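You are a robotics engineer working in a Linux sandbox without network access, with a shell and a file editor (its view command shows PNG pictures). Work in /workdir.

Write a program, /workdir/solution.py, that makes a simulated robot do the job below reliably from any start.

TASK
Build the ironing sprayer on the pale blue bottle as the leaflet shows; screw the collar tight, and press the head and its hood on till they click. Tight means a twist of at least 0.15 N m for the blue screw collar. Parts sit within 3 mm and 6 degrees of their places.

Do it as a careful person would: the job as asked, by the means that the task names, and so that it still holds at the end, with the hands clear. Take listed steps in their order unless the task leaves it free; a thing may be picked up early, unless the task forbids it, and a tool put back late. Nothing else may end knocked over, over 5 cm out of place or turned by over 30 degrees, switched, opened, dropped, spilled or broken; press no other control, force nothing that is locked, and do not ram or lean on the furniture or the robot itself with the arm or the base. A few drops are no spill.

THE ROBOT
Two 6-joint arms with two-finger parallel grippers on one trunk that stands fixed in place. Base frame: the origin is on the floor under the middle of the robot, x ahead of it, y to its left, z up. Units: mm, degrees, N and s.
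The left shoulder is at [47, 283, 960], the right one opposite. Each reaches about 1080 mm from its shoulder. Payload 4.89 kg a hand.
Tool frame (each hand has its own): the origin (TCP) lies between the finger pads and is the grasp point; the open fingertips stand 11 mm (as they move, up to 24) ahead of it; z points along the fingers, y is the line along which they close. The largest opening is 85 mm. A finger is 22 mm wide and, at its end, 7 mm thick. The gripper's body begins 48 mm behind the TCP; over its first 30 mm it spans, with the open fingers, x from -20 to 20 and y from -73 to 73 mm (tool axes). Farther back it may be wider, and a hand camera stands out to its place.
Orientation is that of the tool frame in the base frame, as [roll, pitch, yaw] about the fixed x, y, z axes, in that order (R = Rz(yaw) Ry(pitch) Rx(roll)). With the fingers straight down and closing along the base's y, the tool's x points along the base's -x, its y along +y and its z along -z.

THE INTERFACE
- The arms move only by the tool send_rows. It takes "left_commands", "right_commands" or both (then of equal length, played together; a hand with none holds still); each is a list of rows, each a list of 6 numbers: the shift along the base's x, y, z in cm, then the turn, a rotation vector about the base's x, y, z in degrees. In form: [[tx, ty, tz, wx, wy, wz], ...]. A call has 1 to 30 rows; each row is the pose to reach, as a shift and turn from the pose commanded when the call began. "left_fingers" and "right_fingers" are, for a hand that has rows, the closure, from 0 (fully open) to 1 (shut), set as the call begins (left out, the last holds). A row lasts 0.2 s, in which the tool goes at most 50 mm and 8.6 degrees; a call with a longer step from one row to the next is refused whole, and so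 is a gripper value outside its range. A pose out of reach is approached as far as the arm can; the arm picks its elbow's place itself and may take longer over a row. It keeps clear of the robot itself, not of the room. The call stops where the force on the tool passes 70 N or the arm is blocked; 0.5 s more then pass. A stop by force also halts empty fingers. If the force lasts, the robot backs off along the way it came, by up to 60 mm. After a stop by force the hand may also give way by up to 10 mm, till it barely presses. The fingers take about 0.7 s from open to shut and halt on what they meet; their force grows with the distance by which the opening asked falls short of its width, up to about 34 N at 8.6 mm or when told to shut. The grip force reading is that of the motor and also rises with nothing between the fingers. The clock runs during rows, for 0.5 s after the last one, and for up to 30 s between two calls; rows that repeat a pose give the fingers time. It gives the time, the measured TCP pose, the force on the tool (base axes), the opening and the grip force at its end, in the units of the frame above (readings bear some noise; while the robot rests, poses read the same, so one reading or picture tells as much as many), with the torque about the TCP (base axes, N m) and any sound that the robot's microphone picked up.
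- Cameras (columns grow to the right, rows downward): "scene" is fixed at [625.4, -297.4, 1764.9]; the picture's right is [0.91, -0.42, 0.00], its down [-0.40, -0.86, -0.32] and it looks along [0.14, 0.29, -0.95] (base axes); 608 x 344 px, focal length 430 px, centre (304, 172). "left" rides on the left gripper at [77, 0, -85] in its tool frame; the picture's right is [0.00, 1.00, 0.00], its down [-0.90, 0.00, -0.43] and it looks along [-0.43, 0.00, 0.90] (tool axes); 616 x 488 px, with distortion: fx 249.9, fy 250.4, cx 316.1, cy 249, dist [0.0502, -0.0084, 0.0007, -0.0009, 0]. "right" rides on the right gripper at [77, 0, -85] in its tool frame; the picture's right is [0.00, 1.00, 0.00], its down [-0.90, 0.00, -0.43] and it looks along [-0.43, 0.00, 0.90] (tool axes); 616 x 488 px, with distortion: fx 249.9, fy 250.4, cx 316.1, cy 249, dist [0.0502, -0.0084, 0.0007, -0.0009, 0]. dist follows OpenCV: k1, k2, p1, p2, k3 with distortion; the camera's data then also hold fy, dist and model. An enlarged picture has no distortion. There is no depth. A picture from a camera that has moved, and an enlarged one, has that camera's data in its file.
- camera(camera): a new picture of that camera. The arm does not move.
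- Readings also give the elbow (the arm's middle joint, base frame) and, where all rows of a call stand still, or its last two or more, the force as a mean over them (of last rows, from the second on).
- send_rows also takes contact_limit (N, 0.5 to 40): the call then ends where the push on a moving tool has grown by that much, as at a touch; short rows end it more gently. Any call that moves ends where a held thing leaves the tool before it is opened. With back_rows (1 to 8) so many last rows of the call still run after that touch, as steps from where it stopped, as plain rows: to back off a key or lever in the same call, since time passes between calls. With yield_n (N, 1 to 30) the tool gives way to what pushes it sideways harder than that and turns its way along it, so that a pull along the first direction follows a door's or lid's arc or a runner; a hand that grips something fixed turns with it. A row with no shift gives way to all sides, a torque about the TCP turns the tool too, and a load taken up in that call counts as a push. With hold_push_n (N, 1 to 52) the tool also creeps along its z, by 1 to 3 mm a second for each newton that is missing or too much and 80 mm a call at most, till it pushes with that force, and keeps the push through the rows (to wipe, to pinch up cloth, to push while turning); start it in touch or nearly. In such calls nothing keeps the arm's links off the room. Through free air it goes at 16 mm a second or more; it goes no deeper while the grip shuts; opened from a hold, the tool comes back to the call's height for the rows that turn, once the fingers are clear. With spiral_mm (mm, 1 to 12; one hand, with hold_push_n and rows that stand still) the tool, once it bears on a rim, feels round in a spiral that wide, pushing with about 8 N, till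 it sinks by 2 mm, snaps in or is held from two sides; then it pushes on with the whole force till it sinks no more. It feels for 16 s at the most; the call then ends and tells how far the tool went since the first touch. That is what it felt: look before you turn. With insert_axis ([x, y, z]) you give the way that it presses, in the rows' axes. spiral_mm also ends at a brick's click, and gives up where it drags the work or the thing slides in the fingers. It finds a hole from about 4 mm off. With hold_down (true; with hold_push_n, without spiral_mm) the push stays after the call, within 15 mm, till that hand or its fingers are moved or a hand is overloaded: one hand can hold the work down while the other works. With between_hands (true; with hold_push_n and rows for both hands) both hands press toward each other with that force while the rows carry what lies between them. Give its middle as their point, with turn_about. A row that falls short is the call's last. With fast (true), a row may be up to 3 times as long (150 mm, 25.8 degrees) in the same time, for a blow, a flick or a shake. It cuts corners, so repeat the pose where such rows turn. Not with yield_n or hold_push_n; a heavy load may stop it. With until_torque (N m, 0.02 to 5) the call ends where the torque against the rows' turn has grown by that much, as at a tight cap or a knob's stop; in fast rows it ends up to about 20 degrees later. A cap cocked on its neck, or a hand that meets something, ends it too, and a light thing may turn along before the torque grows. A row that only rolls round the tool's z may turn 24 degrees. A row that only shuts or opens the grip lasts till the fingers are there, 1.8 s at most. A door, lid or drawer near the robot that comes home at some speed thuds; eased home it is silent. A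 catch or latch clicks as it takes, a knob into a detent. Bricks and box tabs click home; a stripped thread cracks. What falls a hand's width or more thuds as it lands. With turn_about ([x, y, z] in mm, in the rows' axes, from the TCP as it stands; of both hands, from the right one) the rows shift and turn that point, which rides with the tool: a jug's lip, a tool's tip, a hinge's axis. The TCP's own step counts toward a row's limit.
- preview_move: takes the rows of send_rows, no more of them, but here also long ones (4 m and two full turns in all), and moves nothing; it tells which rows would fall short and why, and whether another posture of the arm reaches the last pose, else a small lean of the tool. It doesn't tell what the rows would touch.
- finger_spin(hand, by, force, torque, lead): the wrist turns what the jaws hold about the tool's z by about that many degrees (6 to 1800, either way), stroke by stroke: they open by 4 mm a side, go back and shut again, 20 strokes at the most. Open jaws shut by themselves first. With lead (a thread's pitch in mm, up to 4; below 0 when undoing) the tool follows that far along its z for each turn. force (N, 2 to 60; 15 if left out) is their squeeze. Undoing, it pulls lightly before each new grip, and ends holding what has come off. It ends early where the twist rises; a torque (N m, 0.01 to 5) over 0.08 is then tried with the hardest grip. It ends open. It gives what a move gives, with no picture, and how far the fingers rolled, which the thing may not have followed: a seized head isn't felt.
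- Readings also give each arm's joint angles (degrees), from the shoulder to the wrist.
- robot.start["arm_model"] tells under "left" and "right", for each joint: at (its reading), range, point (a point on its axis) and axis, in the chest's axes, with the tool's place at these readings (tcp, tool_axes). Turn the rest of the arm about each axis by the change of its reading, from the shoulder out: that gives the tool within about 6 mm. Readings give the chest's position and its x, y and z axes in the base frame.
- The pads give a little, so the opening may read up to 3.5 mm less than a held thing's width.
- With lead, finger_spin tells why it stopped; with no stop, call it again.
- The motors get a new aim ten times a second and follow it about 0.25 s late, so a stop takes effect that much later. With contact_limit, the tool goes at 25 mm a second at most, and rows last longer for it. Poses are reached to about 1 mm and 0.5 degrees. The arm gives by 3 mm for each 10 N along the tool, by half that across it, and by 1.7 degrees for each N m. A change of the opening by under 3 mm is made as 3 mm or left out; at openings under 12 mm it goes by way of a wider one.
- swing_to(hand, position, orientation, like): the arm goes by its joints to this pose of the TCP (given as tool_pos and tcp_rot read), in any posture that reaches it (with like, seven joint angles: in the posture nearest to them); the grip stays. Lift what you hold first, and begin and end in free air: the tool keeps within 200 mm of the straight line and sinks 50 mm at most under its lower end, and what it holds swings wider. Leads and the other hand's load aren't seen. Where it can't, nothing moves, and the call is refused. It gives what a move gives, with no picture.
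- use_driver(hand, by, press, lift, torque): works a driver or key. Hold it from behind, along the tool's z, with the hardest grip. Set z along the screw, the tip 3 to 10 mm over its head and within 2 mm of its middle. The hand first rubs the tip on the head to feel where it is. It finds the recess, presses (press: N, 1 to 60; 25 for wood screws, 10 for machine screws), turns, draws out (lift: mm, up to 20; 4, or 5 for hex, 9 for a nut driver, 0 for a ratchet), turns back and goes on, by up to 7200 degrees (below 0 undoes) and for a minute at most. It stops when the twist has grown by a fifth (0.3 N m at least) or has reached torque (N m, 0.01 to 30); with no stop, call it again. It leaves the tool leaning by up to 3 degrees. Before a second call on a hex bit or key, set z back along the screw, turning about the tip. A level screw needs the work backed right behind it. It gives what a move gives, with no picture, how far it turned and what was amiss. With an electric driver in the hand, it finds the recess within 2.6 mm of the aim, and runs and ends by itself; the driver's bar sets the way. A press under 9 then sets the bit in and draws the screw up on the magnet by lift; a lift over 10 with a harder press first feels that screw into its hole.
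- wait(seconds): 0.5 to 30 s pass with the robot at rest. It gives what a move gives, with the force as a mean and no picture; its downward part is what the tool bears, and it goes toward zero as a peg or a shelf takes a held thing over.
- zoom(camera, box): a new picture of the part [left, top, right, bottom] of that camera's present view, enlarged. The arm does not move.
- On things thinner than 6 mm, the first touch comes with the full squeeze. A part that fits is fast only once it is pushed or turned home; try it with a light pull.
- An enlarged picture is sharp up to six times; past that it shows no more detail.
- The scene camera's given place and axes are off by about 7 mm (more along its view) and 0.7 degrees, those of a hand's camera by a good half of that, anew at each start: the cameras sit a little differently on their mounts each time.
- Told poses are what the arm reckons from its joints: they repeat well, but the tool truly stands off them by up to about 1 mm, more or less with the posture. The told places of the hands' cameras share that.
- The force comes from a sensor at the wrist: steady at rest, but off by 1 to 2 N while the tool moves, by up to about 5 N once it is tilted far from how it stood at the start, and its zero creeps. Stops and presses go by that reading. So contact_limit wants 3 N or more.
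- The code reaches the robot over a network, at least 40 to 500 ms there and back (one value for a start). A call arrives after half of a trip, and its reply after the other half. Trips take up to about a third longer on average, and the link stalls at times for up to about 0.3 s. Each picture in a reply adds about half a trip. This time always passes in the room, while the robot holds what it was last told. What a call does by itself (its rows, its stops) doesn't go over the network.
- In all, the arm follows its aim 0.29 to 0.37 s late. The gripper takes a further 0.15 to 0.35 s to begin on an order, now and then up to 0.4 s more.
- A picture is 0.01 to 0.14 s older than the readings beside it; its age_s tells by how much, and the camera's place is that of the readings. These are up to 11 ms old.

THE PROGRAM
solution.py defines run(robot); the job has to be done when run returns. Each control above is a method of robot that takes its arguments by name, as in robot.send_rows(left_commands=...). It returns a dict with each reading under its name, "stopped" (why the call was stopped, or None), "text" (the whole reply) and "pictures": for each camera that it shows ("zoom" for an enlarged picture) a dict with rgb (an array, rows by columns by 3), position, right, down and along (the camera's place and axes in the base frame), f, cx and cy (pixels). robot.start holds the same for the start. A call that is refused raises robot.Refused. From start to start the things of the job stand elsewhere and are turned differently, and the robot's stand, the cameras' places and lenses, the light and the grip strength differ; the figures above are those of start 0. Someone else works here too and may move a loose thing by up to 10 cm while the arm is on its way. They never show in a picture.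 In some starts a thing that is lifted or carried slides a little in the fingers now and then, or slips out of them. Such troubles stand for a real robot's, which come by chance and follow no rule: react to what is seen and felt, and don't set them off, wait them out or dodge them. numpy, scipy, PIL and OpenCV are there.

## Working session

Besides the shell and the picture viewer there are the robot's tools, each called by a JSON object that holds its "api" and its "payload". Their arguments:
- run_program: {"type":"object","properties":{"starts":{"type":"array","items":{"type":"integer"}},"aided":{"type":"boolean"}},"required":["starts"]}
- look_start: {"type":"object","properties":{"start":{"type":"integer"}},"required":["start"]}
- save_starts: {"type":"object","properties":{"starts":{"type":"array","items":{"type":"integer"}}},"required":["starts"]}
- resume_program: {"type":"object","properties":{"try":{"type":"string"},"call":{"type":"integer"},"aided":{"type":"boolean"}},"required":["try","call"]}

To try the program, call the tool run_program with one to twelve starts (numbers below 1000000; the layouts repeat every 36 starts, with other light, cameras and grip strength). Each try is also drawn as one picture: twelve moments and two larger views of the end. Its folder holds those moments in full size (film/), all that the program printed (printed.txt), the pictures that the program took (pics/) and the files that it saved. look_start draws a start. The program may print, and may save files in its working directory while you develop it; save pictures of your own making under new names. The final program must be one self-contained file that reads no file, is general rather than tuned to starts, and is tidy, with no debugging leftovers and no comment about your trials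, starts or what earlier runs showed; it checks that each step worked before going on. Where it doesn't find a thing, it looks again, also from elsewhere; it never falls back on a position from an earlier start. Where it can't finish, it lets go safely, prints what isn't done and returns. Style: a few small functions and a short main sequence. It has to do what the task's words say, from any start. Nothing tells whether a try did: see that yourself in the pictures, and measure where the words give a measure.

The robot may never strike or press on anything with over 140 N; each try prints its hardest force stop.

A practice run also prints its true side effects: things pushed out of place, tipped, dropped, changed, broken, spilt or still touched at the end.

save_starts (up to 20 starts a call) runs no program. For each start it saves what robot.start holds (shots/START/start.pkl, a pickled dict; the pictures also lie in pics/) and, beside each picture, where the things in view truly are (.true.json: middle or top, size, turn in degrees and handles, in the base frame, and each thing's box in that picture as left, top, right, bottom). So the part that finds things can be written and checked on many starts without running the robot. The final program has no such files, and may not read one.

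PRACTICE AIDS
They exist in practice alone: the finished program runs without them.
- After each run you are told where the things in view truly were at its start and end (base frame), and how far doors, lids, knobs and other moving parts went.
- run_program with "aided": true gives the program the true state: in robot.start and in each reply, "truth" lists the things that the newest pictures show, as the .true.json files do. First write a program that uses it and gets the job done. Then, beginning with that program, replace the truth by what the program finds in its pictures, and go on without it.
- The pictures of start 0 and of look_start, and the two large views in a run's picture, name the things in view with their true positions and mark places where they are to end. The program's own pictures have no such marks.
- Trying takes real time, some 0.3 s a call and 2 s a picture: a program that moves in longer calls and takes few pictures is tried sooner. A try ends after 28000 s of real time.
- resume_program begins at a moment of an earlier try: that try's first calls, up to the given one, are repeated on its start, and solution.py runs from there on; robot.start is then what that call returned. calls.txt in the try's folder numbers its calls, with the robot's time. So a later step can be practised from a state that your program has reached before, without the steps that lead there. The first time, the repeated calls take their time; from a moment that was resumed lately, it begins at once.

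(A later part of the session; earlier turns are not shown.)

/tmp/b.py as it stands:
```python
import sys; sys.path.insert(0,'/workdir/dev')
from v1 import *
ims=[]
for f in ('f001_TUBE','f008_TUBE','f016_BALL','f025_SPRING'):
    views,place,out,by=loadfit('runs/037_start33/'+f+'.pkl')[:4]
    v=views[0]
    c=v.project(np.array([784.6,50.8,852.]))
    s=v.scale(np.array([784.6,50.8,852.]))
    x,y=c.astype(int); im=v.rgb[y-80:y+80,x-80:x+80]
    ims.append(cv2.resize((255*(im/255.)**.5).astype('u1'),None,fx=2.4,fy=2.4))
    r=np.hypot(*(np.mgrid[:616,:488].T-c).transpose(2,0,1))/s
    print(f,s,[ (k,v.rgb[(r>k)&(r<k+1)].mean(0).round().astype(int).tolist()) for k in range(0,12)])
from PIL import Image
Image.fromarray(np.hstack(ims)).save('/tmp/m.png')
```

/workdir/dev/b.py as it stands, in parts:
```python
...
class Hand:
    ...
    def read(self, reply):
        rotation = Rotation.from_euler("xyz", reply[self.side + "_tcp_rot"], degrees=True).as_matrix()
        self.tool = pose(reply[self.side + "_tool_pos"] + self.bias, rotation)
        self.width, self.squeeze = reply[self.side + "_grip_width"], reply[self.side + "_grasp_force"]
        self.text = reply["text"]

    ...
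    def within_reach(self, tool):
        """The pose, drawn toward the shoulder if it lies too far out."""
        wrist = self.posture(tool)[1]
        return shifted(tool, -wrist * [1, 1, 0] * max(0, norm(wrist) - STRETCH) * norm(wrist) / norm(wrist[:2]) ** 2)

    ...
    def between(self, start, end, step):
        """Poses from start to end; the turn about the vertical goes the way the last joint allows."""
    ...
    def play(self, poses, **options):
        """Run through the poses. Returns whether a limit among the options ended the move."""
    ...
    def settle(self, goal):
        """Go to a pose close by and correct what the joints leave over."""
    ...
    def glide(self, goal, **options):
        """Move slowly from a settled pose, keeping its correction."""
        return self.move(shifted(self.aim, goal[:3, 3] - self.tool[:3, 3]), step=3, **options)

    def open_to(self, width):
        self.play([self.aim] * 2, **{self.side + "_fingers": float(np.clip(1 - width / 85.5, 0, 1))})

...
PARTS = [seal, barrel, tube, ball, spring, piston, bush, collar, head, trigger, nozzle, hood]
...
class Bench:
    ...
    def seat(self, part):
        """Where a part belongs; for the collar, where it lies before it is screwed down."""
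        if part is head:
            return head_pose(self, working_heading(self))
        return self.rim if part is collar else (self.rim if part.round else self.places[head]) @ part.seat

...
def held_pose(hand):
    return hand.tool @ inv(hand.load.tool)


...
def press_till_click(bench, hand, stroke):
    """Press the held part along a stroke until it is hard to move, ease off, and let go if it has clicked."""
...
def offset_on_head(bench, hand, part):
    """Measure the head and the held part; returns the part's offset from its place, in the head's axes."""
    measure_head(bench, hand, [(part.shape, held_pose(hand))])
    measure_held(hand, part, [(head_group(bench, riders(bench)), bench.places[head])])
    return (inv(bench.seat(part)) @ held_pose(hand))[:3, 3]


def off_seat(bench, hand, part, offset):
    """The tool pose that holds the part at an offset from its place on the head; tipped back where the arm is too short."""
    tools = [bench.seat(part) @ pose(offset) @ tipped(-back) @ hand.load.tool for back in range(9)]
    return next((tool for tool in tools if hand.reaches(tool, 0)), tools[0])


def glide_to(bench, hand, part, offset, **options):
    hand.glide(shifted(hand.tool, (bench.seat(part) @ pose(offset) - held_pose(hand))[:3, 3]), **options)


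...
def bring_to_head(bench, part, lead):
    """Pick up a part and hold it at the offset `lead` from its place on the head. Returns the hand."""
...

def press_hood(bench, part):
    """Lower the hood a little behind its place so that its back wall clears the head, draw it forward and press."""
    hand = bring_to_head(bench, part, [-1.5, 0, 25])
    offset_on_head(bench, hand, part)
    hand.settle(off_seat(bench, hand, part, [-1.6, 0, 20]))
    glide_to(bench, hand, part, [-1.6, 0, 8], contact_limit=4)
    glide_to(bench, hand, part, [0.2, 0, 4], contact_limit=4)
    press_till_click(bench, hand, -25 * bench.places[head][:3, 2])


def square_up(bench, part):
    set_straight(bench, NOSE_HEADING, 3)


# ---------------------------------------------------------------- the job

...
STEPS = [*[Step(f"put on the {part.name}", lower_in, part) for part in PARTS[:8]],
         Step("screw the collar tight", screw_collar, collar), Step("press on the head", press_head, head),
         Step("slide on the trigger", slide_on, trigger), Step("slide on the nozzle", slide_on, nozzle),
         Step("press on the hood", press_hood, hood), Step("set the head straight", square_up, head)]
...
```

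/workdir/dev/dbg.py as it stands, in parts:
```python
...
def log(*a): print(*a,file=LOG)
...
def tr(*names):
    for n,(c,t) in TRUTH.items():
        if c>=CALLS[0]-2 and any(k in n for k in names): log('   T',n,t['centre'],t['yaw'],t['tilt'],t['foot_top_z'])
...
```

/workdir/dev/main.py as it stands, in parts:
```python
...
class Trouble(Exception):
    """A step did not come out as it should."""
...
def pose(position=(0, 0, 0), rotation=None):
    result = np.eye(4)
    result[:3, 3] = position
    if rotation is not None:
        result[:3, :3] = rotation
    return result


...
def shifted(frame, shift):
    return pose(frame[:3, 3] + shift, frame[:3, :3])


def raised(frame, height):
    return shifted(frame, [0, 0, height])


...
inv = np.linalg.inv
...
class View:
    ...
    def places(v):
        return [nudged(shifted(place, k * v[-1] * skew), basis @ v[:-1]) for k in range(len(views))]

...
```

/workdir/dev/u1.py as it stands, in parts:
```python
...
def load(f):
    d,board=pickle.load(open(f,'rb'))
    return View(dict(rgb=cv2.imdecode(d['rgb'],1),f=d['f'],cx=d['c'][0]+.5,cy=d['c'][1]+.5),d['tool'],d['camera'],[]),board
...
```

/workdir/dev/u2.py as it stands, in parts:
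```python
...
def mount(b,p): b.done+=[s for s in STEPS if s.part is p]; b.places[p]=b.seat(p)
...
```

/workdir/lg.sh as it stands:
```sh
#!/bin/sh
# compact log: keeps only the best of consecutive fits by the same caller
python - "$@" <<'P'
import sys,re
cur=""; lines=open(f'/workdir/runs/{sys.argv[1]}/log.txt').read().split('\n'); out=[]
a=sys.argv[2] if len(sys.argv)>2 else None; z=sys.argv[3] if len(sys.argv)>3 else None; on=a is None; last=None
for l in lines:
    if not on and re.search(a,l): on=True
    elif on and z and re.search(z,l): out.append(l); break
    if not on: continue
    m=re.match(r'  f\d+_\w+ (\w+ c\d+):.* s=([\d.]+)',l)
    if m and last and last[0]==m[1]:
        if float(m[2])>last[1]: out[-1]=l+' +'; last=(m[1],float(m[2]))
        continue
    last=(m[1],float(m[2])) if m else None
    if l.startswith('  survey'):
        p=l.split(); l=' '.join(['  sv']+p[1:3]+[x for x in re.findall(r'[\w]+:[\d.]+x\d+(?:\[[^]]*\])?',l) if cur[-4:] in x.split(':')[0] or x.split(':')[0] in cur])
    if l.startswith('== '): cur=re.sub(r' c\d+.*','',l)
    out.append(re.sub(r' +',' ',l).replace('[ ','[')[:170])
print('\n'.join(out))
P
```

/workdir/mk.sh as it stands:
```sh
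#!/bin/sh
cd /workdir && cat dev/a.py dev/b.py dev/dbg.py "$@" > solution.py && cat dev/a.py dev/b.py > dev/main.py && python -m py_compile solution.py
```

{"api": "run_program", "payload": {"starts": [72,73,74,75,76,77,78,79,80,81,82,83], "aided": true}}

```text
start 72: the program ran to its end; ended at 1158 s after 617 calls; force stops 0; side effects: none; picture: runs/050_start72/film.png
truly, at the start (base frame, mm): black neck seal middle [715.0, 110.0, 774.0], turned -90.0 degrees; white pump barrel middle [641.0, 77.0, 788.0], turned 15.0 degrees; long dip tube middle [715.0, 240.0, 802.0], turned -90.0 degrees; steel valve ball middle [820.0, 120.0, 782.0], turned -90.0 degrees; steel return spring middle [753.0, 82.0, 774.0], turned 171.0 degrees; green pump piston middle [776.0, 26.0, 785.0], turned 34.0 degrees; yellow guide bush middle [715.0, -110.0, 774.0], turned -90.0 degrees; blue trigger middle [825.0, -119.0, 806.0], turned -90.0 degrees; red spray nozzle middle [825.0, -205.0, 784.0], turned -90.0 degrees; blue screw collar middle [797.0, -346.0, 773.0], turned 172.0 degrees; white spray head middle [715.0, -259.0, 789.0], turned -90.0 degrees; blue head hood middle [715.0, -163.0, 773.0], turned -37.0 degrees; pale blue sprayer bottle middle [835.0, 0.0, 824.0], turned -90.0 degrees; sprayer work board middle [790.0, 0.0, 794.0], turned -90.0 degrees
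truly, at the end (base frame, mm): black neck seal middle [835.0, 0.0, 885.0], turned -74.0 degrees; white pump barrel middle [834.0, 1.0, 867.0], turned 16.0 degrees; long dip tube middle [835.0, 1.0, 813.0], turned -104.0 degrees; steel valve ball middle [835.0, 1.0, 854.0], turned -82.0 degrees; steel return spring middle [834.0, 1.0, 865.0], turned -177.0 degrees; green pump piston middle [834.0, 1.0, 900.0], turned -22.0 degrees; yellow guide bush middle [834.0, 1.0, 892.0], turned -104.0 degrees; blue trigger middle [835.0, 27.0, 911.0], turned -91.0 degrees; red spray nozzle middle [835.0, 37.0, 931.0], turned -91.0 degrees; blue screw collar middle [835.0, 0.0, 888.0], turned 173.0 degrees; white spray head middle [835.0, 12.0, 927.0], turned -91.0 degrees; blue head hood middle [835.0, -3.0, 934.0], turned -91.0 degrees
truly, parts that move: top left built-in cupboard drawer slides from 0 (shut) to 353 (open) mm: 0 at the start, 0 to 0 on the way, 0 at the end; left built-in cupboard door turns from 0 (shut) to 108 (open) degrees: 0 at the start, 0 to 0 on the way, 0 at the end
The sprayer is built.

start 73: the program ran to its end; ended at 1065 s after 597 calls; force stops 0; side effects: none; picture: runs/050_start73/film.png
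truly, at the start (base frame, mm): black neck seal middle [665.0, 210.0, 774.0], turned -90.0 degrees; white pump barrel middle [720.0, -10.0, 788.0], turned -157.0 degrees; long dip tube middle [665.0, 340.0, 802.0], turned -90.0 degrees; steel valve ball middle [770.0, 220.0, 782.0], turned -90.0 degrees; steel return spring middle [721.0, 234.0, 774.0], turned 76.0 degrees; green pump piston middle [752.0, 153.0, 785.0], turned 178.0 degrees; yellow guide bush middle [665.0, -10.0, 774.0], turned -90.0 degrees; blue trigger middle [775.0, -19.0, 806.0], turned -90.0 degrees; red spray nozzle middle [775.0, -105.0, 784.0], turned -90.0 degrees; blue screw collar middle [758.0, -239.0, 773.0], turned 104.0 degrees; white spray head middle [665.0, -159.0, 789.0], turned -90.0 degrees; blue head hood middle [666.0, -88.0, 773.0], turned 125.0 degrees; pale blue sprayer bottle middle [785.0, 100.0, 824.0], turned -90.0 degrees; sprayer work board middle [740.0, 100.0, 794.0], turned -90.0 degrees
truly, at the end (base frame, mm): black neck seal middle [785.0, 100.0, 885.0], turned -91.0 degrees; white pump barrel middle [785.0, 100.0, 867.0], turned -151.0 degrees; long dip tube middle [785.0, 100.0, 813.0], turned -113.0 degrees; steel valve ball middle [785.0, 100.0, 854.0], turned -96.0 degrees; steel return spring middle [785.0, 100.0, 865.0], turned 67.0 degrees; green pump piston middle [786.0, 101.0, 900.0], turned -134.0 degrees; yellow guide bush middle [786.0, 100.0, 892.0], turned -94.0 degrees; blue trigger middle [786.0, 127.0, 912.0], turned -91.0 degrees; red spray nozzle middle [787.0, 137.0, 931.0], turned -91.0 degrees; blue screw collar middle [785.0, 100.0, 888.0], turned 108.0 degrees; white spray head middle [786.0, 112.0, 927.0], turned -91.0 degrees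; blue head hood middle [786.0, 97.0, 934.0], turned -91.0 degrees
truly, parts that move: top left built-in cupboard drawer slides from 0 (shut) to 353 (open) mm: 0 at the start, 0 to 0 on the way, 0 at the end; left built-in cupboard door turns from 0 (shut) to 108 (open) degrees: 0 at the start, 0 to 0 on the way, 0 at the end
The sprayer is built.

start 74: the program ran to its end; ended at 1224 s after 615 calls; force stops 0; side effects: none; picture: runs/050_start74/film.png
truly, at the start (base frame, mm): black neck seal middle [765.0, 160.0, 774.0], turned -90.0 degrees; white pump barrel middle [690.0, 147.0, 788.0], turned 31.0 degrees; long dip tube middle [765.0, 290.0, 802.0], turned -90.0 degrees; steel valve ball middle [870.0, 170.0, 782.0], turned -90.0 degrees; steel return spring middle [883.0, -11.0, 774.0], turned 125.0 degrees; green pump piston middle [825.0, 117.0, 785.0], turned -95.0 degrees; yellow guide bush middle [765.0, -60.0, 774.0], turned -90.0 degrees; blue trigger middle [875.0, -69.0, 806.0], turned -90.0 degrees; red spray nozzle middle [875.0, -155.0, 784.0], turned -90.0 degrees; blue screw collar middle [813.0, -143.0, 773.0], turned -109.0 degrees; white spray head middle [765.0, -209.0, 789.0], turned -90.0 degrees; blue head hood middle [817.0, -301.0, 773.0], turned 75.0 degrees
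truly, at the end (base frame, mm): black neck seal middle [885.0, 50.0, 885.0], turned -33.0 degrees; white pump barrel middle [885.0, 50.0, 867.0], turned 43.0 degrees; long dip tube middle [885.0, 50.0, 813.0], turned -120.0 degrees; green pump piston middle [885.0, 50.0, 900.0], turned -78.0 degrees; yellow guide bush middle [885.0, 50.0, 892.0], turned -95.0 degrees; blue trigger middle [885.0, 76.0, 912.0], turned -91.0 degrees; red spray nozzle middle [886.0, 85.0, 932.0], turned -91.0 degrees; blue screw collar middle [885.0, 50.0, 888.0], turned -114.0 degrees; white spray head middle [885.0, 61.0, 927.0], turned -91.0 degrees; blue head hood middle [885.0, 45.0, 934.0], turned -91.0 degrees
truly, parts that move: top left built-in cupboard drawer slides from 0 (shut) to 353 (open) mm: 0 at the start, 0 to 0 on the way, 0 at the end; left built-in cupboard door turns from 0 (shut) to 108 (open) degrees: 0 at the start, 0 to 0 on the way, 0 at the end; right built-in cupboard door turns from 0 (shut) to 108 (open) degrees: 0 at the start, 0 to 0 on the way, 0 at the end
The sprayer is built.

start 75: the program ran to its end; ended at 1280 s after 629 calls; force stops 0; side effects: none; picture: runs/050_start75/film.png
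truly, at the start (base frame, mm): black neck seal middle [765.0, 210.0, 774.0], turned -90.0 degrees; white pump barrel middle [688.0, 61.0, 788.0], turned -46.0 degrees; long dip tube middle [765.0, 340.0, 802.0], turned -90.0 degrees; steel return spring middle [794.0, 39.0, 774.0], turned 154.0 degrees; green pump piston middle [838.0, 225.0, 785.0], turned -23.0 degrees; yellow guide bush middle [765.0, -10.0, 774.0], turned -90.0 degrees; blue trigger middle [875.0, -19.0, 806.0], turned -90.0 degrees; red spray nozzle middle [875.0, -105.0, 784.0], turned -90.0 degrees; blue screw collar middle [806.0, -76.0, 773.0], turned -134.0 degrees; white spray head middle [765.0, -159.0, 789.0], turned -90.0 degrees; blue head hood middle [822.0, -155.0, 773.0], turned 132.0 degrees
truly, at the end (base frame, mm): black neck seal middle [885.0, 100.0, 885.0], turned -95.0 degrees; white pump barrel middle [885.0, 100.0, 867.0], turned -60.0 degrees; long dip tube middle [885.0, 100.0, 813.0], turned -78.0 degrees; steel return spring middle [885.0, 100.0, 865.0], turned 145.0 degrees; green pump piston middle [885.0, 101.0, 900.0], turned 15.0 degrees; yellow guide bush middle [885.0, 100.0, 892.0], turned -97.0 degrees; blue trigger middle [885.0, 126.0, 912.0], turned -91.0 degrees; red spray nozzle middle [886.0, 136.0, 931.0], turned -91.0 degrees; blue screw collar middle [885.0, 100.0, 888.0], turned -167.0 degrees; white spray head middle [886.0, 112.0, 927.0], turned -91.0 degrees; blue head hood middle [885.0, 96.0, 934.0], turned -91.0 degrees
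truly, parts that move: top left built-in cupboard drawer slides from 0 (shut) to 353 (open) mm: 0 at the start, 0 to 0 on the way, 0 at the end; left built-in cupboard door turns from 0 (shut) to 108 (open) degrees: 0 at the start, 0 to 0 on the way, 0 at the end
The sprayer is built.

start 76: the program ran to its end; ended at 1307 s after 634 calls; force stops 0; side effects: none; picture: runs/050_start76/film.png
truly, at the start (base frame, mm): black neck seal middle [765.0, 210.0, 774.0], turned -90.0 degrees; white pump barrel middle [765.0, 275.0, 788.0], turned -90.0 degrees; long dip tube middle [765.0, 340.0, 802.0], turned -90.0 degrees; steel return spring middle [811.0, 208.0, 774.0], turned 15.0 degrees; green pump piston middle [864.0, 159.0, 785.0], turned 87.0 degrees; yellow guide bush middle [765.0, -10.0, 774.0], turned -90.0 degrees; blue trigger middle [875.0, -19.0, 806.0], turned -90.0 degrees; red spray nozzle middle [875.0, -105.0, 784.0], turned -90.0 degrees; blue screw collar middle [802.0, -246.0, 773.0], turned 169.0 degrees; white spray head middle [765.0, -159.0, 789.0], turned -90.0 degrees; blue head hood middle [825.0, -155.0, 773.0], turned 17.0 degrees
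truly, at the end (base frame, mm): black neck seal middle [885.0, 100.0, 885.0], turned 87.0 degrees; white pump barrel middle [885.0, 101.0, 867.0], turned -27.0 degrees; long dip tube middle [884.0, 100.0, 813.0], turned -71.0 degrees; steel return spring middle [885.0, 100.0, 865.0], turned 7.0 degrees; green pump piston middle [885.0, 101.0, 900.0], turned -177.0 degrees; yellow guide bush middle [885.0, 101.0, 892.0], turned -111.0 degrees; blue trigger middle [886.0, 127.0, 911.0], turned -91.0 degrees; red spray nozzle middle [886.0, 137.0, 931.0], turned -91.0 degrees; blue screw collar middle [885.0, 100.0, 888.0], turned 167.0 degrees; white spray head middle [885.0, 113.0, 927.0], turned -91.0 degrees; blue head hood middle [885.0, 97.0, 934.0], turned -91.0 degrees
truly, parts that move: top left built-in cupboard drawer slides from 0 (shut) to 353 (open) mm: 0 at the start, 0 to 0 on the way, 0 at the end; left built-in cupboard door turns from 0 (shut) to 108 (open) degrees: 0 at the start, 0 to 0 on the way, 0 at the end; right built-in cupboard door turns from 0 (shut) to 108 (open) degrees: 0 at the start, 0 to 0 on the way, 0 at the end
The sprayer is built.

start 77: the program ran to its end; ended at 1151 s after 617 calls; force stops 0; side effects: none; picture: runs/050_start77/film.png
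truly, at the start (base frame, mm): black neck seal middle [665.0, 110.0, 774.0], turned -90.0 degrees; white pump barrel middle [606.0, 134.0, 788.0], turned 65.0 degrees; long dip tube middle [665.0, 240.0, 802.0], turned -90.0 degrees; steel valve ball middle [770.0, 120.0, 782.0], turned -90.0 degrees; steel return spring middle [713.0, -14.0, 774.0], turned 129.0 degrees; green pump piston middle [701.0, 133.0, 785.0], turned -85.0 degrees; yellow guide bush middle [665.0, -110.0, 774.0], turned -90.0 degrees; blue trigger middle [775.0, -119.0, 806.0], turned -90.0 degrees; red spray nozzle middle [775.0, -205.0, 784.0], turned -90.0 degrees; blue screw collar middle [644.0, -177.0, 773.0], turned -105.0 degrees; white spray head middle [665.0, -259.0, 789.0], turned -90.0 degrees; blue head hood middle [792.0, -311.0, 773.0], turned 38.0 degrees; pale blue sprayer bottle middle [785.0, 0.0, 824.0], turned -90.0 degrees; sprayer work board middle [740.0, 0.0, 794.0], turned -90.0 degrees
truly, at the end (base frame, mm): black neck seal middle [785.0, 0.0, 885.0], turned 150.0 degrees; white pump barrel middle [785.0, 0.0, 867.0], turned 65.0 degrees; long dip tube middle [785.0, 0.0, 813.0], turned -99.0 degrees; steel return spring middle [785.0, 0.0, 865.0], turned 147.0 degrees; green pump piston middle [785.0, 1.0, 900.0], turned -86.0 degrees; yellow guide bush middle [785.0, 0.0, 892.0], turned -93.0 degrees; blue trigger middle [786.0, 27.0, 910.0], turned -91.0 degrees; red spray nozzle middle [785.0, 38.0, 929.0], turned -91.0 degrees; blue screw collar middle [785.0, 0.0, 888.0], turned -172.0 degrees; white spray head middle [785.0, 13.0, 926.0], turned -91.0 degrees; blue head hood middle [785.0, -2.0, 934.0], turned -91.0 degrees
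truly, parts that move: top left built-in cupboard drawer slides from 0 (shut) to 353 (open) mm: 0 at the start, 0 to 0 on the way, 0 at the end; left built-in cupboard door turns from 0 (shut) to 108 (open) degrees: 0 at the start, 0 to 0 on the way, 0 at the end
The sprayer is built.

start 78: the program ran to its end; ended at 1556 s after 706 calls; force stops 0; side effects: none; picture: runs/050_start78/film.png
truly, at the start (base frame, mm): black neck seal middle [765.0, 160.0, 774.0], turned -90.0 degrees; white pump barrel middle [765.0, 225.0, 788.0], turned -90.0 degrees; long dip tube middle [765.0, 290.0, 802.0], turned -90.0 degrees; steel valve ball middle [870.0, 170.0, 782.0], turned -90.0 degrees; steel return spring middle [802.0, 15.0, 774.0], turned 39.0 degrees; green pump piston middle [870.0, 138.0, 785.0], turned 164.0 degrees; yellow guide bush middle [765.0, -60.0, 774.0], turned -90.0 degrees; blue trigger middle [875.0, -69.0, 806.0], turned -90.0 degrees; red spray nozzle middle [875.0, -155.0, 784.0], turned -90.0 degrees; blue screw collar middle [787.0, -286.0, 773.0], turned 61.0 degrees; white spray head middle [765.0, -209.0, 789.0], turned -90.0 degrees; blue head hood middle [796.0, -129.0, 773.0], turned 42.0 degrees
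truly, at the end (base frame, mm): black neck seal middle [885.0, 50.0, 885.0], turned 120.0 degrees; white pump barrel middle [885.0, 50.0, 867.0], turned -31.0 degrees; long dip tube middle [885.0, 50.0, 813.0], turned -96.0 degrees; green pump piston middle [884.0, 50.0, 900.0], turned -180.0 degrees; yellow guide bush middle [885.0, 50.0, 892.0], turned -91.0 degrees; blue trigger middle [885.0, 76.0, 911.0], turned -90.0 degrees; red spray nozzle middle [885.0, 87.0, 931.0], turned -90.0 degrees; blue screw collar middle [885.0, 50.0, 888.0], turned 56.0 degrees; white spray head middle [884.0, 62.0, 927.0], turned -90.0 degrees; blue head hood middle [884.0, 47.0, 934.0], turned -90.0 degrees
truly, parts that move: top left built-in cupboard drawer slides from 0 (shut) to 353 (open) mm: 0 at the start, 0 to 0 on the way, 0 at the end; left built-in cupboard door turns from 0 (shut) to 108 (open) degrees: 0 at the start, 0 to 0 on the way, 0 at the end; right built-in cupboard door turns from 0 (shut) to 108 (open) degrees: 0 at the start, 0 to 0 on the way, 0 at the end
The sprayer is built.

start 79: the program ran to its end; ended at 1674 s after 730 calls; force stops 0; side effects: none; picture: runs/050_start79/film.png
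truly, at the start (base frame, mm): black neck seal middle [765.0, 160.0, 774.0], turned -90.0 degrees; white pump barrel middle [740.0, 84.0, 788.0], turned 68.0 degrees; long dip tube middle [765.0, 290.0, 802.0], turned -90.0 degrees; steel return spring middle [820.0, 52.0, 774.0], turned -162.0 degrees; green pump piston middle [896.0, 135.0, 785.0], turned -29.0 degrees; yellow guide bush middle [765.0, -60.0, 774.0], turned -90.0 degrees; blue trigger middle [875.0, -69.0, 806.0], turned -90.0 degrees; red spray nozzle middle [875.0, -155.0, 784.0], turned -90.0 degrees; blue screw collar middle [829.0, -312.0, 773.0], turned -38.0 degrees; white spray head middle [765.0, -209.0, 789.0], turned -90.0 degrees; blue head hood middle [827.0, -202.0, 773.0], turned -12.0 degrees
truly, at the end (base frame, mm): black neck seal middle [885.0, 51.0, 885.0], turned -90.0 degrees; long dip tube middle [884.0, 51.0, 813.0], turned -104.0 degrees; green pump piston middle [885.0, 51.0, 900.0], turned -14.0 degrees; yellow guide bush middle [885.0, 51.0, 892.0], turned -105.0 degrees; blue trigger middle [885.0, 76.0, 911.0], turned -91.0 degrees; red spray nozzle middle [885.0, 87.0, 931.0], turned -91.0 degrees; blue screw collar middle [885.0, 50.0, 888.0], turned -35.0 degrees; white spray head middle [885.0, 62.0, 927.0], turned -91.0 degrees; blue head hood middle [884.0, 46.0, 934.0], turned -91.0 degrees
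truly, parts that move: top left built-in cupboard drawer slides from 0 (shut) to 353 (open) mm: 0 at the start, 0 to 0 on the way, 0 at the end; left built-in cupboard door turns from 0 (shut) to 108 (open) degrees: 0 at the start, 0 to 0 on the way, 0 at the end; right built-in cupboard door turns from 0 (shut) to 108 (open) degrees: 0 at the start, 0 to 0 on the way, 0 at the end
Trouble: the hood is not where it was seen
Trouble: the hood does not click on
The sprayer is built.

start 80: the program ran to its end; ended at 1433 s after 643 calls; force stops 0; side effects: none; picture: runs/050_start80/film.png
truly, at the start (base frame, mm): black neck seal middle [815.0, 160.0, 774.0], turned -90.0 degrees; white pump barrel middle [737.0, 156.0, 788.0], turned 72.0 degrees; long dip tube middle [815.0, 290.0, 802.0], turned -90.0 degrees; steel valve ball middle [920.0, 170.0, 782.0], turned -90.0 degrees; steel return spring middle [884.0, 24.0, 774.0], turned -95.0 degrees; green pump piston middle [866.0, 126.0, 785.0], turned -57.0 degrees; yellow guide bush middle [815.0, -60.0, 774.0], turned -90.0 degrees; blue trigger middle [925.0, -69.0, 806.0], turned -90.0 degrees; red spray nozzle middle [925.0, -155.0, 784.0], turned -90.0 degrees; blue screw collar middle [846.0, -144.0, 773.0], turned 103.0 degrees; white spray head middle [815.0, -209.0, 789.0], turned -90.0 degrees; blue head hood middle [896.0, -297.0, 773.0], turned 32.0 degrees; pale blue sprayer bottle middle [935.0, 50.0, 824.0], turned -90.0 degrees; sprayer work board middle [890.0, 50.0, 794.0], turned -90.0 degrees
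truly, at the end (base frame, mm): black neck seal middle [935.0, 49.0, 885.0], turned -35.0 degrees; white pump barrel middle [935.0, 49.0, 867.0], turned 79.0 degrees; long dip tube middle [935.0, 50.0, 813.0], turned -100.0 degrees; steel valve ball middle [935.0, 50.0, 854.0], turned -86.0 degrees; green pump piston middle [935.0, 50.0, 900.0], turned -7.0 degrees; yellow guide bush middle [935.0, 50.0, 892.0], turned -97.0 degrees; blue trigger middle [936.0, 76.0, 912.0], turned -91.0 degrees; red spray nozzle middle [936.0, 85.0, 932.0], turned -91.0 degrees; blue screw collar middle [935.0, 50.0, 888.0], turned -153.0 degrees; white spray head middle [936.0, 61.0, 927.0], turned -91.0 degrees; blue head hood middle [935.0, 45.0, 934.0], turned -91.0 degrees
truly, parts that move: top left built-in cupboard drawer slides from 0 (shut) to 353 (open) mm: 0 at the start, 0 to 0 on the way, 0 at the end; left built-in cupboard door turns from 0 (shut) to 108 (open) degrees: 0 at the start, 0 to 0 on the way, 0 at the end
The sprayer is built.

start 81: the program ran to its end; ended at 1353 s after 610 calls; force stops 0; side effects: none; picture: runs/050_start81/film.png
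truly, at the start (base frame, mm): black neck seal middle [715.0, 260.0, 774.0], turned -90.0 degrees; white pump barrel middle [650.0, 221.0, 788.0], turned 77.0 degrees; long dip tube middle [715.0, 390.0, 802.0], turned -90.0 degrees; steel return spring middle [753.0, 184.0, 774.0], turned -91.0 degrees; green pump piston middle [799.0, 299.0, 785.0], turned -132.0 degrees; yellow guide bush middle [715.0, 40.0, 774.0], turned -90.0 degrees; blue trigger middle [825.0, 31.0, 806.0], turned -90.0 degrees; red spray nozzle middle [825.0, -55.0, 784.0], turned -90.0 degrees; blue screw collar middle [763.0, -72.0, 773.0], turned 147.0 degrees; white spray head middle [715.0, -109.0, 789.0], turned -90.0 degrees; blue head hood middle [710.0, -216.0, 773.0], turned 45.0 degrees; pale blue sprayer bottle middle [835.0, 150.0, 824.0], turned -90.0 degrees
truly, at the end (base frame, mm): black neck seal middle [834.0, 150.0, 885.0], turned -61.0 degrees; white pump barrel middle [834.0, 150.0, 867.0], turned 79.0 degrees; long dip tube middle [834.0, 150.0, 813.0], turned -120.0 degrees; steel return spring middle [834.0, 150.0, 865.0], turned -91.0 degrees; green pump piston middle [834.0, 151.0, 900.0], turned -114.0 degrees; yellow guide bush middle [834.0, 151.0, 892.0], turned -96.0 degrees; blue trigger middle [835.0, 177.0, 911.0], turned -91.0 degrees; red spray nozzle middle [835.0, 187.0, 931.0], turned -91.0 degrees; blue screw collar middle [835.0, 150.0, 888.0], turned 42.0 degrees; white spray head middle [835.0, 162.0, 927.0], turned -91.0 degrees; blue head hood middle [834.0, 147.0, 934.0], turned -91.0 degrees
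truly, parts that move: top left built-in cupboard drawer slides from 0 (shut) to 353 (open) mm: 0 at the start, 0 to 0 on the way, 0 at the end; left built-in cupboard door turns from 0 (shut) to 108 (open) degrees: 0 at the start, 0 to 0 on the way, 0 at the end; right built-in cupboard door turns from 0 (shut) to 108 (open) degrees: 0 at the start, 0 to 0 on the way, 0 at the end
Trouble: the collar is not where it was seen
The sprayer is built.

start 82: the program ran to its end; ended at 1091 s after 608 calls; force stops 0; side effects: none; picture: runs/050_start82/film.png
truly, at the start (base frame, mm): black neck seal middle [715.0, 110.0, 774.0], turned -90.0 degrees; white pump barrel middle [693.0, 39.0, 788.0], turned -126.0 degrees; long dip tube middle [715.0, 240.0, 802.0], turned -90.0 degrees; steel return spring middle [857.0, 120.0, 774.0], turned -117.0 degrees; green pump piston middle [790.0, -68.0, 785.0], turned -28.0 degrees; yellow guide bush middle [715.0, -110.0, 774.0], turned -90.0 degrees; blue trigger middle [825.0, -119.0, 806.0], turned -90.0 degrees; red spray nozzle middle [825.0, -205.0, 784.0], turned -90.0 degrees; blue screw collar middle [762.0, -198.0, 773.0], turned 152.0 degrees; white spray head middle [715.0, -259.0, 789.0], turned -90.0 degrees; blue head hood middle [762.0, -304.0, 773.0], turned -21.0 degrees
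truly, at the end (base frame, mm): black neck seal middle [835.0, 0.0, 885.0], turned -88.0 degrees; white pump barrel middle [835.0, 0.0, 867.0], turned -118.0 degrees; long dip tube middle [835.0, 0.0, 813.0], turned -104.0 degrees; steel return spring middle [835.0, 0.0, 865.0], turned -122.0 degrees; green pump piston middle [835.0, 1.0, 900.0], turned -33.0 degrees; yellow guide bush middle [835.0, 0.0, 892.0], turned -95.0 degrees; blue trigger middle [835.0, 27.0, 910.0], turned -91.0 degrees; red spray nozzle middle [835.0, 38.0, 929.0], turned -91.0 degrees; blue screw collar middle [835.0, 0.0, 888.0], turned 139.0 degrees; white spray head middle [835.0, 13.0, 926.0], turned -91.0 degrees; blue head hood middle [834.0, -2.0, 934.0], turned -91.0 degrees
truly, parts that move: top left built-in cupboard drawer slides from 0 (shut) to 353 (open) mm: 0 at the start, 0 to 0 on the way, 0 at the end; left built-in cupboard door turns from 0 (shut) to 108 (open) degrees: 0 at the start, 0 to 0 on the way, 0 at the end
The sprayer is built.

start 83: the program ran to its end; ended at 1245 s after 662 calls; force stops 0; side effects: none; picture: runs/050_start83/film.png
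truly, at the start (base frame, mm): black neck seal middle [715.0, 110.0, 774.0], turned -90.0 degrees; white pump barrel middle [777.0, -78.0, 788.0], turned -44.0 degrees; long dip tube middle [715.0, 240.0, 802.0], turned -90.0 degrees; steel return spring middle [764.0, 143.0, 774.0], turned 131.0 degrees; green pump piston middle [750.0, 69.0, 785.0], turned -122.0 degrees; yellow guide bush middle [715.0, -110.0, 774.0], turned -90.0 degrees; blue trigger middle [825.0, -119.0, 806.0], turned -90.0 degrees; red spray nozzle middle [825.0, -205.0, 784.0], turned -90.0 degrees; blue screw collar middle [767.0, -142.0, 773.0], turned 143.0 degrees; white spray head middle [715.0, -259.0, 789.0], turned -90.0 degrees; blue head hood middle [819.0, -306.0, 773.0], turned -14.0 degrees
truly, at the end (base frame, mm): black neck seal middle [835.0, 0.0, 885.0], turned -86.0 degrees; white pump barrel middle [836.0, 0.0, 867.0], turned -53.0 degrees; long dip tube middle [836.0, 0.0, 813.0], turned -100.0 degrees; steel return spring middle [836.0, 0.0, 865.0], turned 122.0 degrees; green pump piston middle [836.0, 0.0, 900.0], turned -121.0 degrees; yellow guide bush middle [836.0, 0.0, 892.0], turned -96.0 degrees; blue trigger middle [836.0, 26.0, 912.0], turned -91.0 degrees; red spray nozzle middle [836.0, 36.0, 932.0], turned -91.0 degrees; blue screw collar middle [835.0, 0.0, 888.0], turned 128.0 degrees; white spray head middle [836.0, 11.0, 927.0], turned -91.0 degrees; blue head hood middle [836.0, -4.0, 934.0], turned -91.0 degrees
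truly, parts that move: top left built-in cupboard drawer slides from 0 (shut) to 353 (open) mm: 0 at the start, 0 to 0 on the way, 0 at the end; left built-in cupboard door turns from 0 (shut) to 108 (open) degrees: 0 at the start, 0 to 0 on the way, 0 at the end
Trouble: the barrel is not where it was seen
The sprayer is built.
```

```bash
cd /workdir; for d in runs/050_*; do echo $d $(grep -E '^end' $d/log.txt) $(grep -c '^== reposition' $d/log.txt); grep -E '^!! (lower|screw|press|slide|square)' $d/log.txt | cut -c1-110; done
```

```text
runs/050_start72 end c617 1580s 0
runs/050_start73 end c597 1374s 0
runs/050_start74 end c615 1577s 0
runs/050_start75 end c629 1559s 1
runs/050_start76 end c634 1584s 1
runs/050_start77 end c617 1430s 1
runs/050_start78 end c706 1875s 1
runs/050_start79 end c730 1986s 2
!! press_hood c556: the hood is not where it was seen
!! press_hood c629: the hood does not click on
runs/050_start80 end c643 1758s 1
runs/050_start81 end c610 1599s 0
!! lower_in c274: the collar is not where it was seen
runs/050_start82 end c608 1425s 0
runs/050_start83 end c662 1618s 1
!! lower_in c74: the barrel is not where it was seen
```

```bash
cd /workdir && ./lg.sh 050_start79 'reposition hood' | grep -v '^ T \(red\|pale\|blue tr\)' | cut -c1-140 | sed -n '14,60p'; echo; ./lg.sh 050_start78 '== slide_on trigger' | grep 'offset\|==\|lean\|!!' | cut -c1-60 | tr '\n' ';'
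```

```text
 T blue head hood [769.0, -172.0, 773.0] -13.0 0 [762.0, 785.0]
== reposition hood c575 1406s
 take hood right [] w=41.0 yaw=-103 lean=8 room=8
 f108_HOOD take c579: [769.01 -172.65 760.17] d=[0.06 -0.19 0. ] up=[0. 0.] yaw=167.1 s=0.98
 set down [-150.5 -194.13 0. ] up=[0. 0. 1.]
 sv 16 right hood:0.95x8[-150, -195]
 inspect hood n=8 [734.2 -145.47 760.31] up=[0. 0. 1.] yaw=-240 s=1.00
 T blue head hood [735.0, -145.0, 773.0] -60.0 0 [762.0, 785.0]
 take hood right [0] w=25.0 yaw=-60 lean=45 room=8
 f110_HOOD take c602: [733.73 -144.67 760.31] d=[-0.47 0.8 0. ] up=[0. 0.] yaw=120.0 s=0.90
 HEAD c617 [0.74 2.01 0.69] nod=0.8 roll=-0.8 yaw=74.2 slack {'trigger': -0.0, 'nozzle': -0.1} [0.84, 0.93, 0.82, 0.93, 0.85]
 f112_grp measure_held c619: d=[-1.26 -0.06 -0.02] r=[0.75 -0.39 0. ] s=0.80
 offset [-66.22 -0.13 34.28]
 HEAD c622 [0.9 2.07 0.63] nod=0.5 roll=-0.1 yaw=75.4 slack {'trigger': 0.3, 'nozzle': 0.1} [0.9, 0.92, 0.9, 0.96, 0.85]
 f114_grp measure_held c624: d=[0.27 -0.02 -0.19] r=[0.2 0.07 0.36] s=0.99
 offset [-1.08 0.29 25.94]
 [626 send_rows t=1365.0] stopped in row 4 (right hand): contact
 [627 send_rows t=1366.5] stopped in row 3 (right hand): contact
 [628 send_rows t=1370.0] stopped in row 13 (right hand): contact
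!! press_hood c629: the hood does not click on
== stand_back c629 1566s
== press_hood hood c634 1600s
 heading 74.0
 HEAD c639 [-2.5 1.59 0.89] nod=2.2 roll=-5.6 yaw=75.8 slack {'trigger': 1.7, 'nozzle': 1.7} [0.48, 0.5, 0.49, 0.38, 0.47, 0.41, 0.47, 0.38,
== handle_head c639 1646s
 HEAD c659 [-0.51 1.4 0.89] nod=0.4 roll=-8.5 yaw=74.9 slack {'trigger': -0.1, 'nozzle': -0.5} [0.55, 0.55, 0.46, 0.37, 0.43, 0.56, 0.38, 0.
== handle_head c659 1757s
 HEAD c679 [0.59 1.12 0.69] nod=1.0 roll=-1.8 yaw=73.1 slack {'trigger': -0.2, 'nozzle': -0.4} [0.88, 0.95, 0.88, 0.97, 0.9]
 T white spray head [889.0, 62.0, 927.0] -107.0 2 [912.0, 941.0]
 T blue head hood [855.0, 45.0, 1069.0] 69.0 65 [1046.0, 1091.0]
 HEAD c685 [1.75 1.56 0.85] nod=1.1 roll=-2.7 yaw=73.0 slack {'trigger': -0.1, 'nozzle': -0.3} [0.82, 0.85, 0.84, 0.91, 0.81]
 f119_grp measure_held c687: d=[-0.42 0.19 0.35] r=[0.05 0.23 0.47] s=0.84
 offset [-65.67 0.3 34.12]
 HEAD c690 [1.68 1.04 0.73] nod=0.8 roll=-2.3 yaw=73.7 slack {'trigger': 0.4, 'nozzle': 0.1} [0.83, 0.8, 0.88, 0.96, 0.77]
 f121_grp measure_held c692: d=[0.49 -0.15 -0.43] r=[-0.04 0.13 0.27] s=0.89
 offset [-0.69 0.64 25.6 ]
 [698 send_rows t=1589.5] heard: snap | stopped in row 13 (right hand): contact
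== square_up head c701 1904s
 HEAD c708 [0.78 0.5 -0.26] nod=2.1 roll=-2.9 yaw=73.1 slack {'trigger': -0.3, 'nozzle': -0.6} [0.78, 0.61, 0.83, 0.95, 0.71]
== handle_head c708 1919s
 HEAD c728 [-0.93 0.61 0.05] nod=-0.5 roll=-0.4 yaw=88.7 slack {'trigger': 0.5, 'nozzle': 0.4} [0.7, 0.82, 0.84, 0.96, 0.83]
 T white spray head [885.0, 62.0, 927.0] -91.0 1 [913.0, 940.0]
 T blue head hood [884.0, 46.0, 934.0] -91.0 1 [922.0, 946.0]
end c730 1986s


== slide_on trigger c440 1156s; take trigger right [1] w=16.0 yaw=-90 lean=36 room=8; offset [-66.28 -0.03 61.66]; lean 0.18; offset [30.81 -1.18 -1.17]; lean 0.27; offset [19.88 -0.2 -0.27]; lean 0.22; offset [9.71 -0.6 -0.53]; lean -3.8; offset [5.74 -0.51 -0.2 ]; lean 0.33; offset [1.01 -0.36 -0.26];== slide_on nozzle c506 1365s;== handle_head c513 1380s; take nozzle right [0] w=16.0 yaw=-90 lean=45 room=8; offset [-64.73 -0.13 35.25]; lean 0.45; offset [20.78 0.21 -0.34]; lean 0.59; offset [9.8 0.23 0.47]; lean 0.51; offset [1.62 -0.35 0.58]; lean -1.75; offset [2.26 0.22 0.71]; lean 0.43; offset [0.35 -2.02 -0.6 ];== press_hood hood c591 1592s;== handle_head c598 1607s;== reposition hood c625 1667s; take hood right [] w=25.0 yaw=42 lean=0 room=8; take hood right [0] w=25.0 yaw=-48 lean=45 room=8; offset [-64.98 0.12 35.55]; offset [-1.88 1.38 24.86];== square_up head c680 1808s;== handle_head c687 1823s;
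```

```bash
cd /workdir && grep -E '^(62[0-9]|69[3-8]) ' runs/050_start79/trace.txt | cut -c1-170; grep -B1 -A8 'offset' runs/050_start7[2-8]/log.txt runs/050_start8*/log.txt | grep -A3 'offset \[ *-[0-3]\.[0-9]* .* 2[3-7]' | grep 'offset\|send_rows' | cut -c10-120 | tr -s ' '
```

```text
620 move<bring_to_head right n=8 [881.3, 38.3, 974.8] [178.3, -44.7, 74.7] F=[-0.3, 1.5, 0.4] T=[-0.15, -0.05, -0.07] w=25.1 g=28.1
625 move<settle right n=2 [881.9, 37.5, 968.7] [178.7, -45.0, 75.9] F=[0.3, 1.8, 0.8] T=[-0.24, 0.01, -0.02] w=24.7 g=28.3
626 move<glide right n=5 [881.9, 37.8, 966.6] [178.6, -44.9, 75.9] F=[0.0, 2.3, 0.6] T=[-0.18, -0.03, -0.05] w=24.7 g=28.0
627 move<glide right n=6 [882.3, 38.0, 966.1] [178.6, -44.9, 75.9] F=[-0.1, 1.3, 0.9] T=[-0.14, 0.0, -0.01] w=24.7 g=27.9
628 move<press_till_click right n=14 [880.4, 37.9, 962.0] [179.0, -45.7, 76.1] F=[-1.6, 1.5, 6.9] T=[-0.04, 0.04, -0.04] w=25.1 g=28.3
629 move<press_till_click right n=2 [881.2, 37.3, 963.5] [178.2, -44.3, 75.8] F=[-1.3, 3.0, 5.2] T=[-0.04, 0.01, -0.05] w=25.1 g=28.7
693 move<settle right n=2 [880.5, 37.2, 969.9] [174.4, -44.1, 78.0] F=[0.1, 1.9, 0.1] T=[-0.15, -0.01, -0.03] w=24.7 g=27.8
694 settle<press_hood right n=2 [880.0, 38.2, 968.7] [174.4, -44.0, 78.0] F=[0.1, 1.6, 0.6] T=[-0.17, -0.01, -0.03] w=24.7 g=27.7
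695 settle<press_hood right n=2 [880.5, 37.1, 968.7] [175.3, -44.2, 76.9] F=[0.6, 1.7, 0.4] T=[-0.15, 0.03, 0.01] w=24.7 g=28.0
696 move<glide right n=5 [880.3, 37.1, 956.9] [175.3, -44.2, 76.9] F=[0.0, 1.9, 0.4] T=[-0.18, -0.02, -0.04] w=24.7 g=28.2
697 move<glide right n=3 [881.6, 38.8, 952.7] [175.3, -44.2, 76.9] F=[0.4, 1.7, 0.2] T=[-0.14, 0.01, 0.01] w=24.7 g=27.8
698 move<press_till_click right n=14 [881.7, 38.0, 948.5] [174.9, -44.7, 77.4] F=[-0.4, 1.4, 3.1] T=[-0.16, 0.02, -0.03] w=24.7 g=27.9
start72/log.txt: offset [-2.33 0.97 25.89]
start72/log.txt- [585 send_rows t=1057.2] heard: snap | stopped in row 12 (right hand): contact
start73/log.txt: offset [-0.48 1.32 25.84]
start73/log.txt- [567 send_rows t=996.2] heard: snap | stopped in row 12 (right hand): contact
start74/log.txt: offset [-1.44 0.59 25.44]
start74/log.txt- [583 send_rows t=1146.3] heard: snap | stopped in row 13 (right hand): contact
start75/log.txt: offset [-1.58 0.06 24.86]
start75/log.txt- [599 send_rows t=1202.0] heard: snap | stopped in row 13 (right hand): contact
start76/log.txt: offset [-1.75 -0.05 25.22]
start76/log.txt- [604 send_rows t=1227.0] heard: snap | stopped in row 14 (right hand): contact
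start77/log.txt: offset [-1.14 -0.71 24.71]
start77/log.txt- [605 send_rows t=1120.8] heard: snap | stopped in row 13 (right hand): contact
start78/log.txt: offset [-1.88 1.38 24.86]
start78/log.txt- [677 send_rows t=1476.9] heard: snap | stopped in row 14 (right hand): contact
start80/log.txt: offset [-0.77 -0.29 25.6 ]
start80/log.txt- [613 send_rows t=1348.9] heard: snap | stopped in row 14 (right hand): contact
start81/log.txt: offset [-1.31 1.05 25.16]
start81/log.txt- [580 send_rows t=1262.4] heard: snap | stopped in row 14 (right hand): contact
start82/log.txt: offset [-1.12 1.29 25.86]
start82/log.txt- [596 send_rows t=1059.7] heard: snap | stopped in row 12 (right hand): contact
start83/log.txt: offset [-0.93 0.37 25.55]
start83/log.txt- [630 send_rows t=1173.2] heard: snap | stopped in row 12 (right hand): contact
```

```bash
cd /workdir && python - <<'P'
s=open('dev/b.py').read()
old=s[s.index("def press_hood(bench, part):"):s.index("def square_up(bench, part):")]
new='''def press_hood(bench, part):
    """Lower the hood a little behind its place so that its back wall clears the head, draw it forward and press.
    If its rim lands on the head, lift it and aim anew."""
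    hand = bring_to_head(bench, part, [-1.5, 0, 25])
    for aim in ((-1.6, 0), (-2.2, 0), (-1.6, 1.2), (-1.6, -1.2)):
        offset_on_head(bench, hand, part)
        hand.settle(off_seat(bench, hand, part, [*aim, 20]))
        if not glide_to(bench, hand, part, [*aim, 8], contact_limit=4):
            glide_to(bench, hand, part, [0.2, 0, 4], contact_limit=4)
            return press_till_click(bench, hand, -25 * bench.places[head][:3, 2])
        glide_to(bench, hand, part, [*aim, 25])
    raise Trouble("the hood does not go over the head")


'''
s=s.replace(old,new)
s=s.replace("    hand.glide(shifted(hand.tool, (bench.seat(part) @ pose(offset) - held_pose(hand))[:3, 3]), **options)","    return hand.glide(shifted(hand.tool, (bench.seat(part) @ pose(offset) - held_pose(hand))[:3, 3]), **options)")
open('dev/b.py','w').write(s)
P
cat > dev/x5.py <<'P'

# deliberate drops
_carry=carry_to; DROPS=set(); RNG=[None]; MAXCALLS[0]=1000
def carry_to(bench,hand,place):
    if hand.part not in DROPS: return _carry(bench,hand,place)
    DROPS.discard(hand.part)
    goal=place@hand.load.tool; h=goal[2,3]+12; hand.aim=hand.tool; poses=[hand.aim]
    for g in [raised(e,max(0,h-e[2,3])) for e in (hand.aim,goal)]+[goal]: poses+=hand.between(poses[-1],hand.within_reach(g),36)
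    k=int(RNG[0].integers(2,max(3,len(poses)-4))); name=hand.part.name
    hand.play(poses[1:k])
    log(f'@@ DROP {name} row {k}/{len(poses)} at {(inv(bench.board)@held_pose(hand))[:3,3]}')
    try: hand.play(poses[k:k+6]+poses[k:k+6][-1:],**{hand.side+'_fingers':float(np.clip(1-(hand.width+9)/85.5,0,1))})
    except Trouble: pass
    hand.robot.wait(seconds=1.5); hand.open_to(0); hand.open_to(20); hand.read(hand.robot.camera(camera='scene')|{}) if 0 else None
    hand.robot.camera(camera='scene'); tr(name)
    raise Trouble('dropped on purpose')
def work(robot,bench):
    RNG[0]=np.random.default_rng(int(abs(bench.left.mount[:3,3]).sum()*1e4))
    DROPS.update(PARTS[k] for k in [*RNG[0].choice(8,2,replace=False,p=np.array([1.5,1,1,1.5,1,1,1.5,1.5])/10),*(8+RNG[0].choice(4,2,replace=False))])
    log('@@ plan',[p.name for p in DROPS]); troubles=Counter(); skipped=[]
    while todo:=[step for step in STEPS if step not in bench.done and step not in skipped]:
        step=todo[0]
        if succeeds(robot,step.action,bench,step.part):
            bench.done.append(step)
            if troubles[step]: log(f'@@ OK {step.name} after {troubles[step]} c{CALLS[0]}')
            continue
        troubles[step]+=1
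        if troubles[step]>1: bench.upset.add(step.part)
        any(succeeds(robot,stand_back,bench,troubles[step]%3==0) for _ in range(2))
        if troubles[step]==4:
            log(f'@@ FAILED {step.name} c{CALLS[0]}'); print('FAILED',step.name); skipped.append(step)
            any(succeeds(robot,stand_back,bench,True) for _ in range(2))
            if step.part in (barrel,piston,head): return
    print('end')
def succeeds(robot,action,*a):
    try: action(*a)
    except InPlace: log('@@ in place')
    except (Trouble,robot.Refused) as t: log('@@ trouble',str(t)[:90]); return False
    return True
P
sed -i 's/ hand.read(hand.robot.camera(camera=.scene.)|{}) if 0 else None//; s/hand.open_to(20);$/hand.open_to(20)/' dev/x5.py; ./mk.sh dev/x5.py; grep -n "open_to(20)" dev/x5.py
```

```text
14:    hand.robot.wait(seconds=1.5); hand.open_to(0); hand.open_to(20)
```

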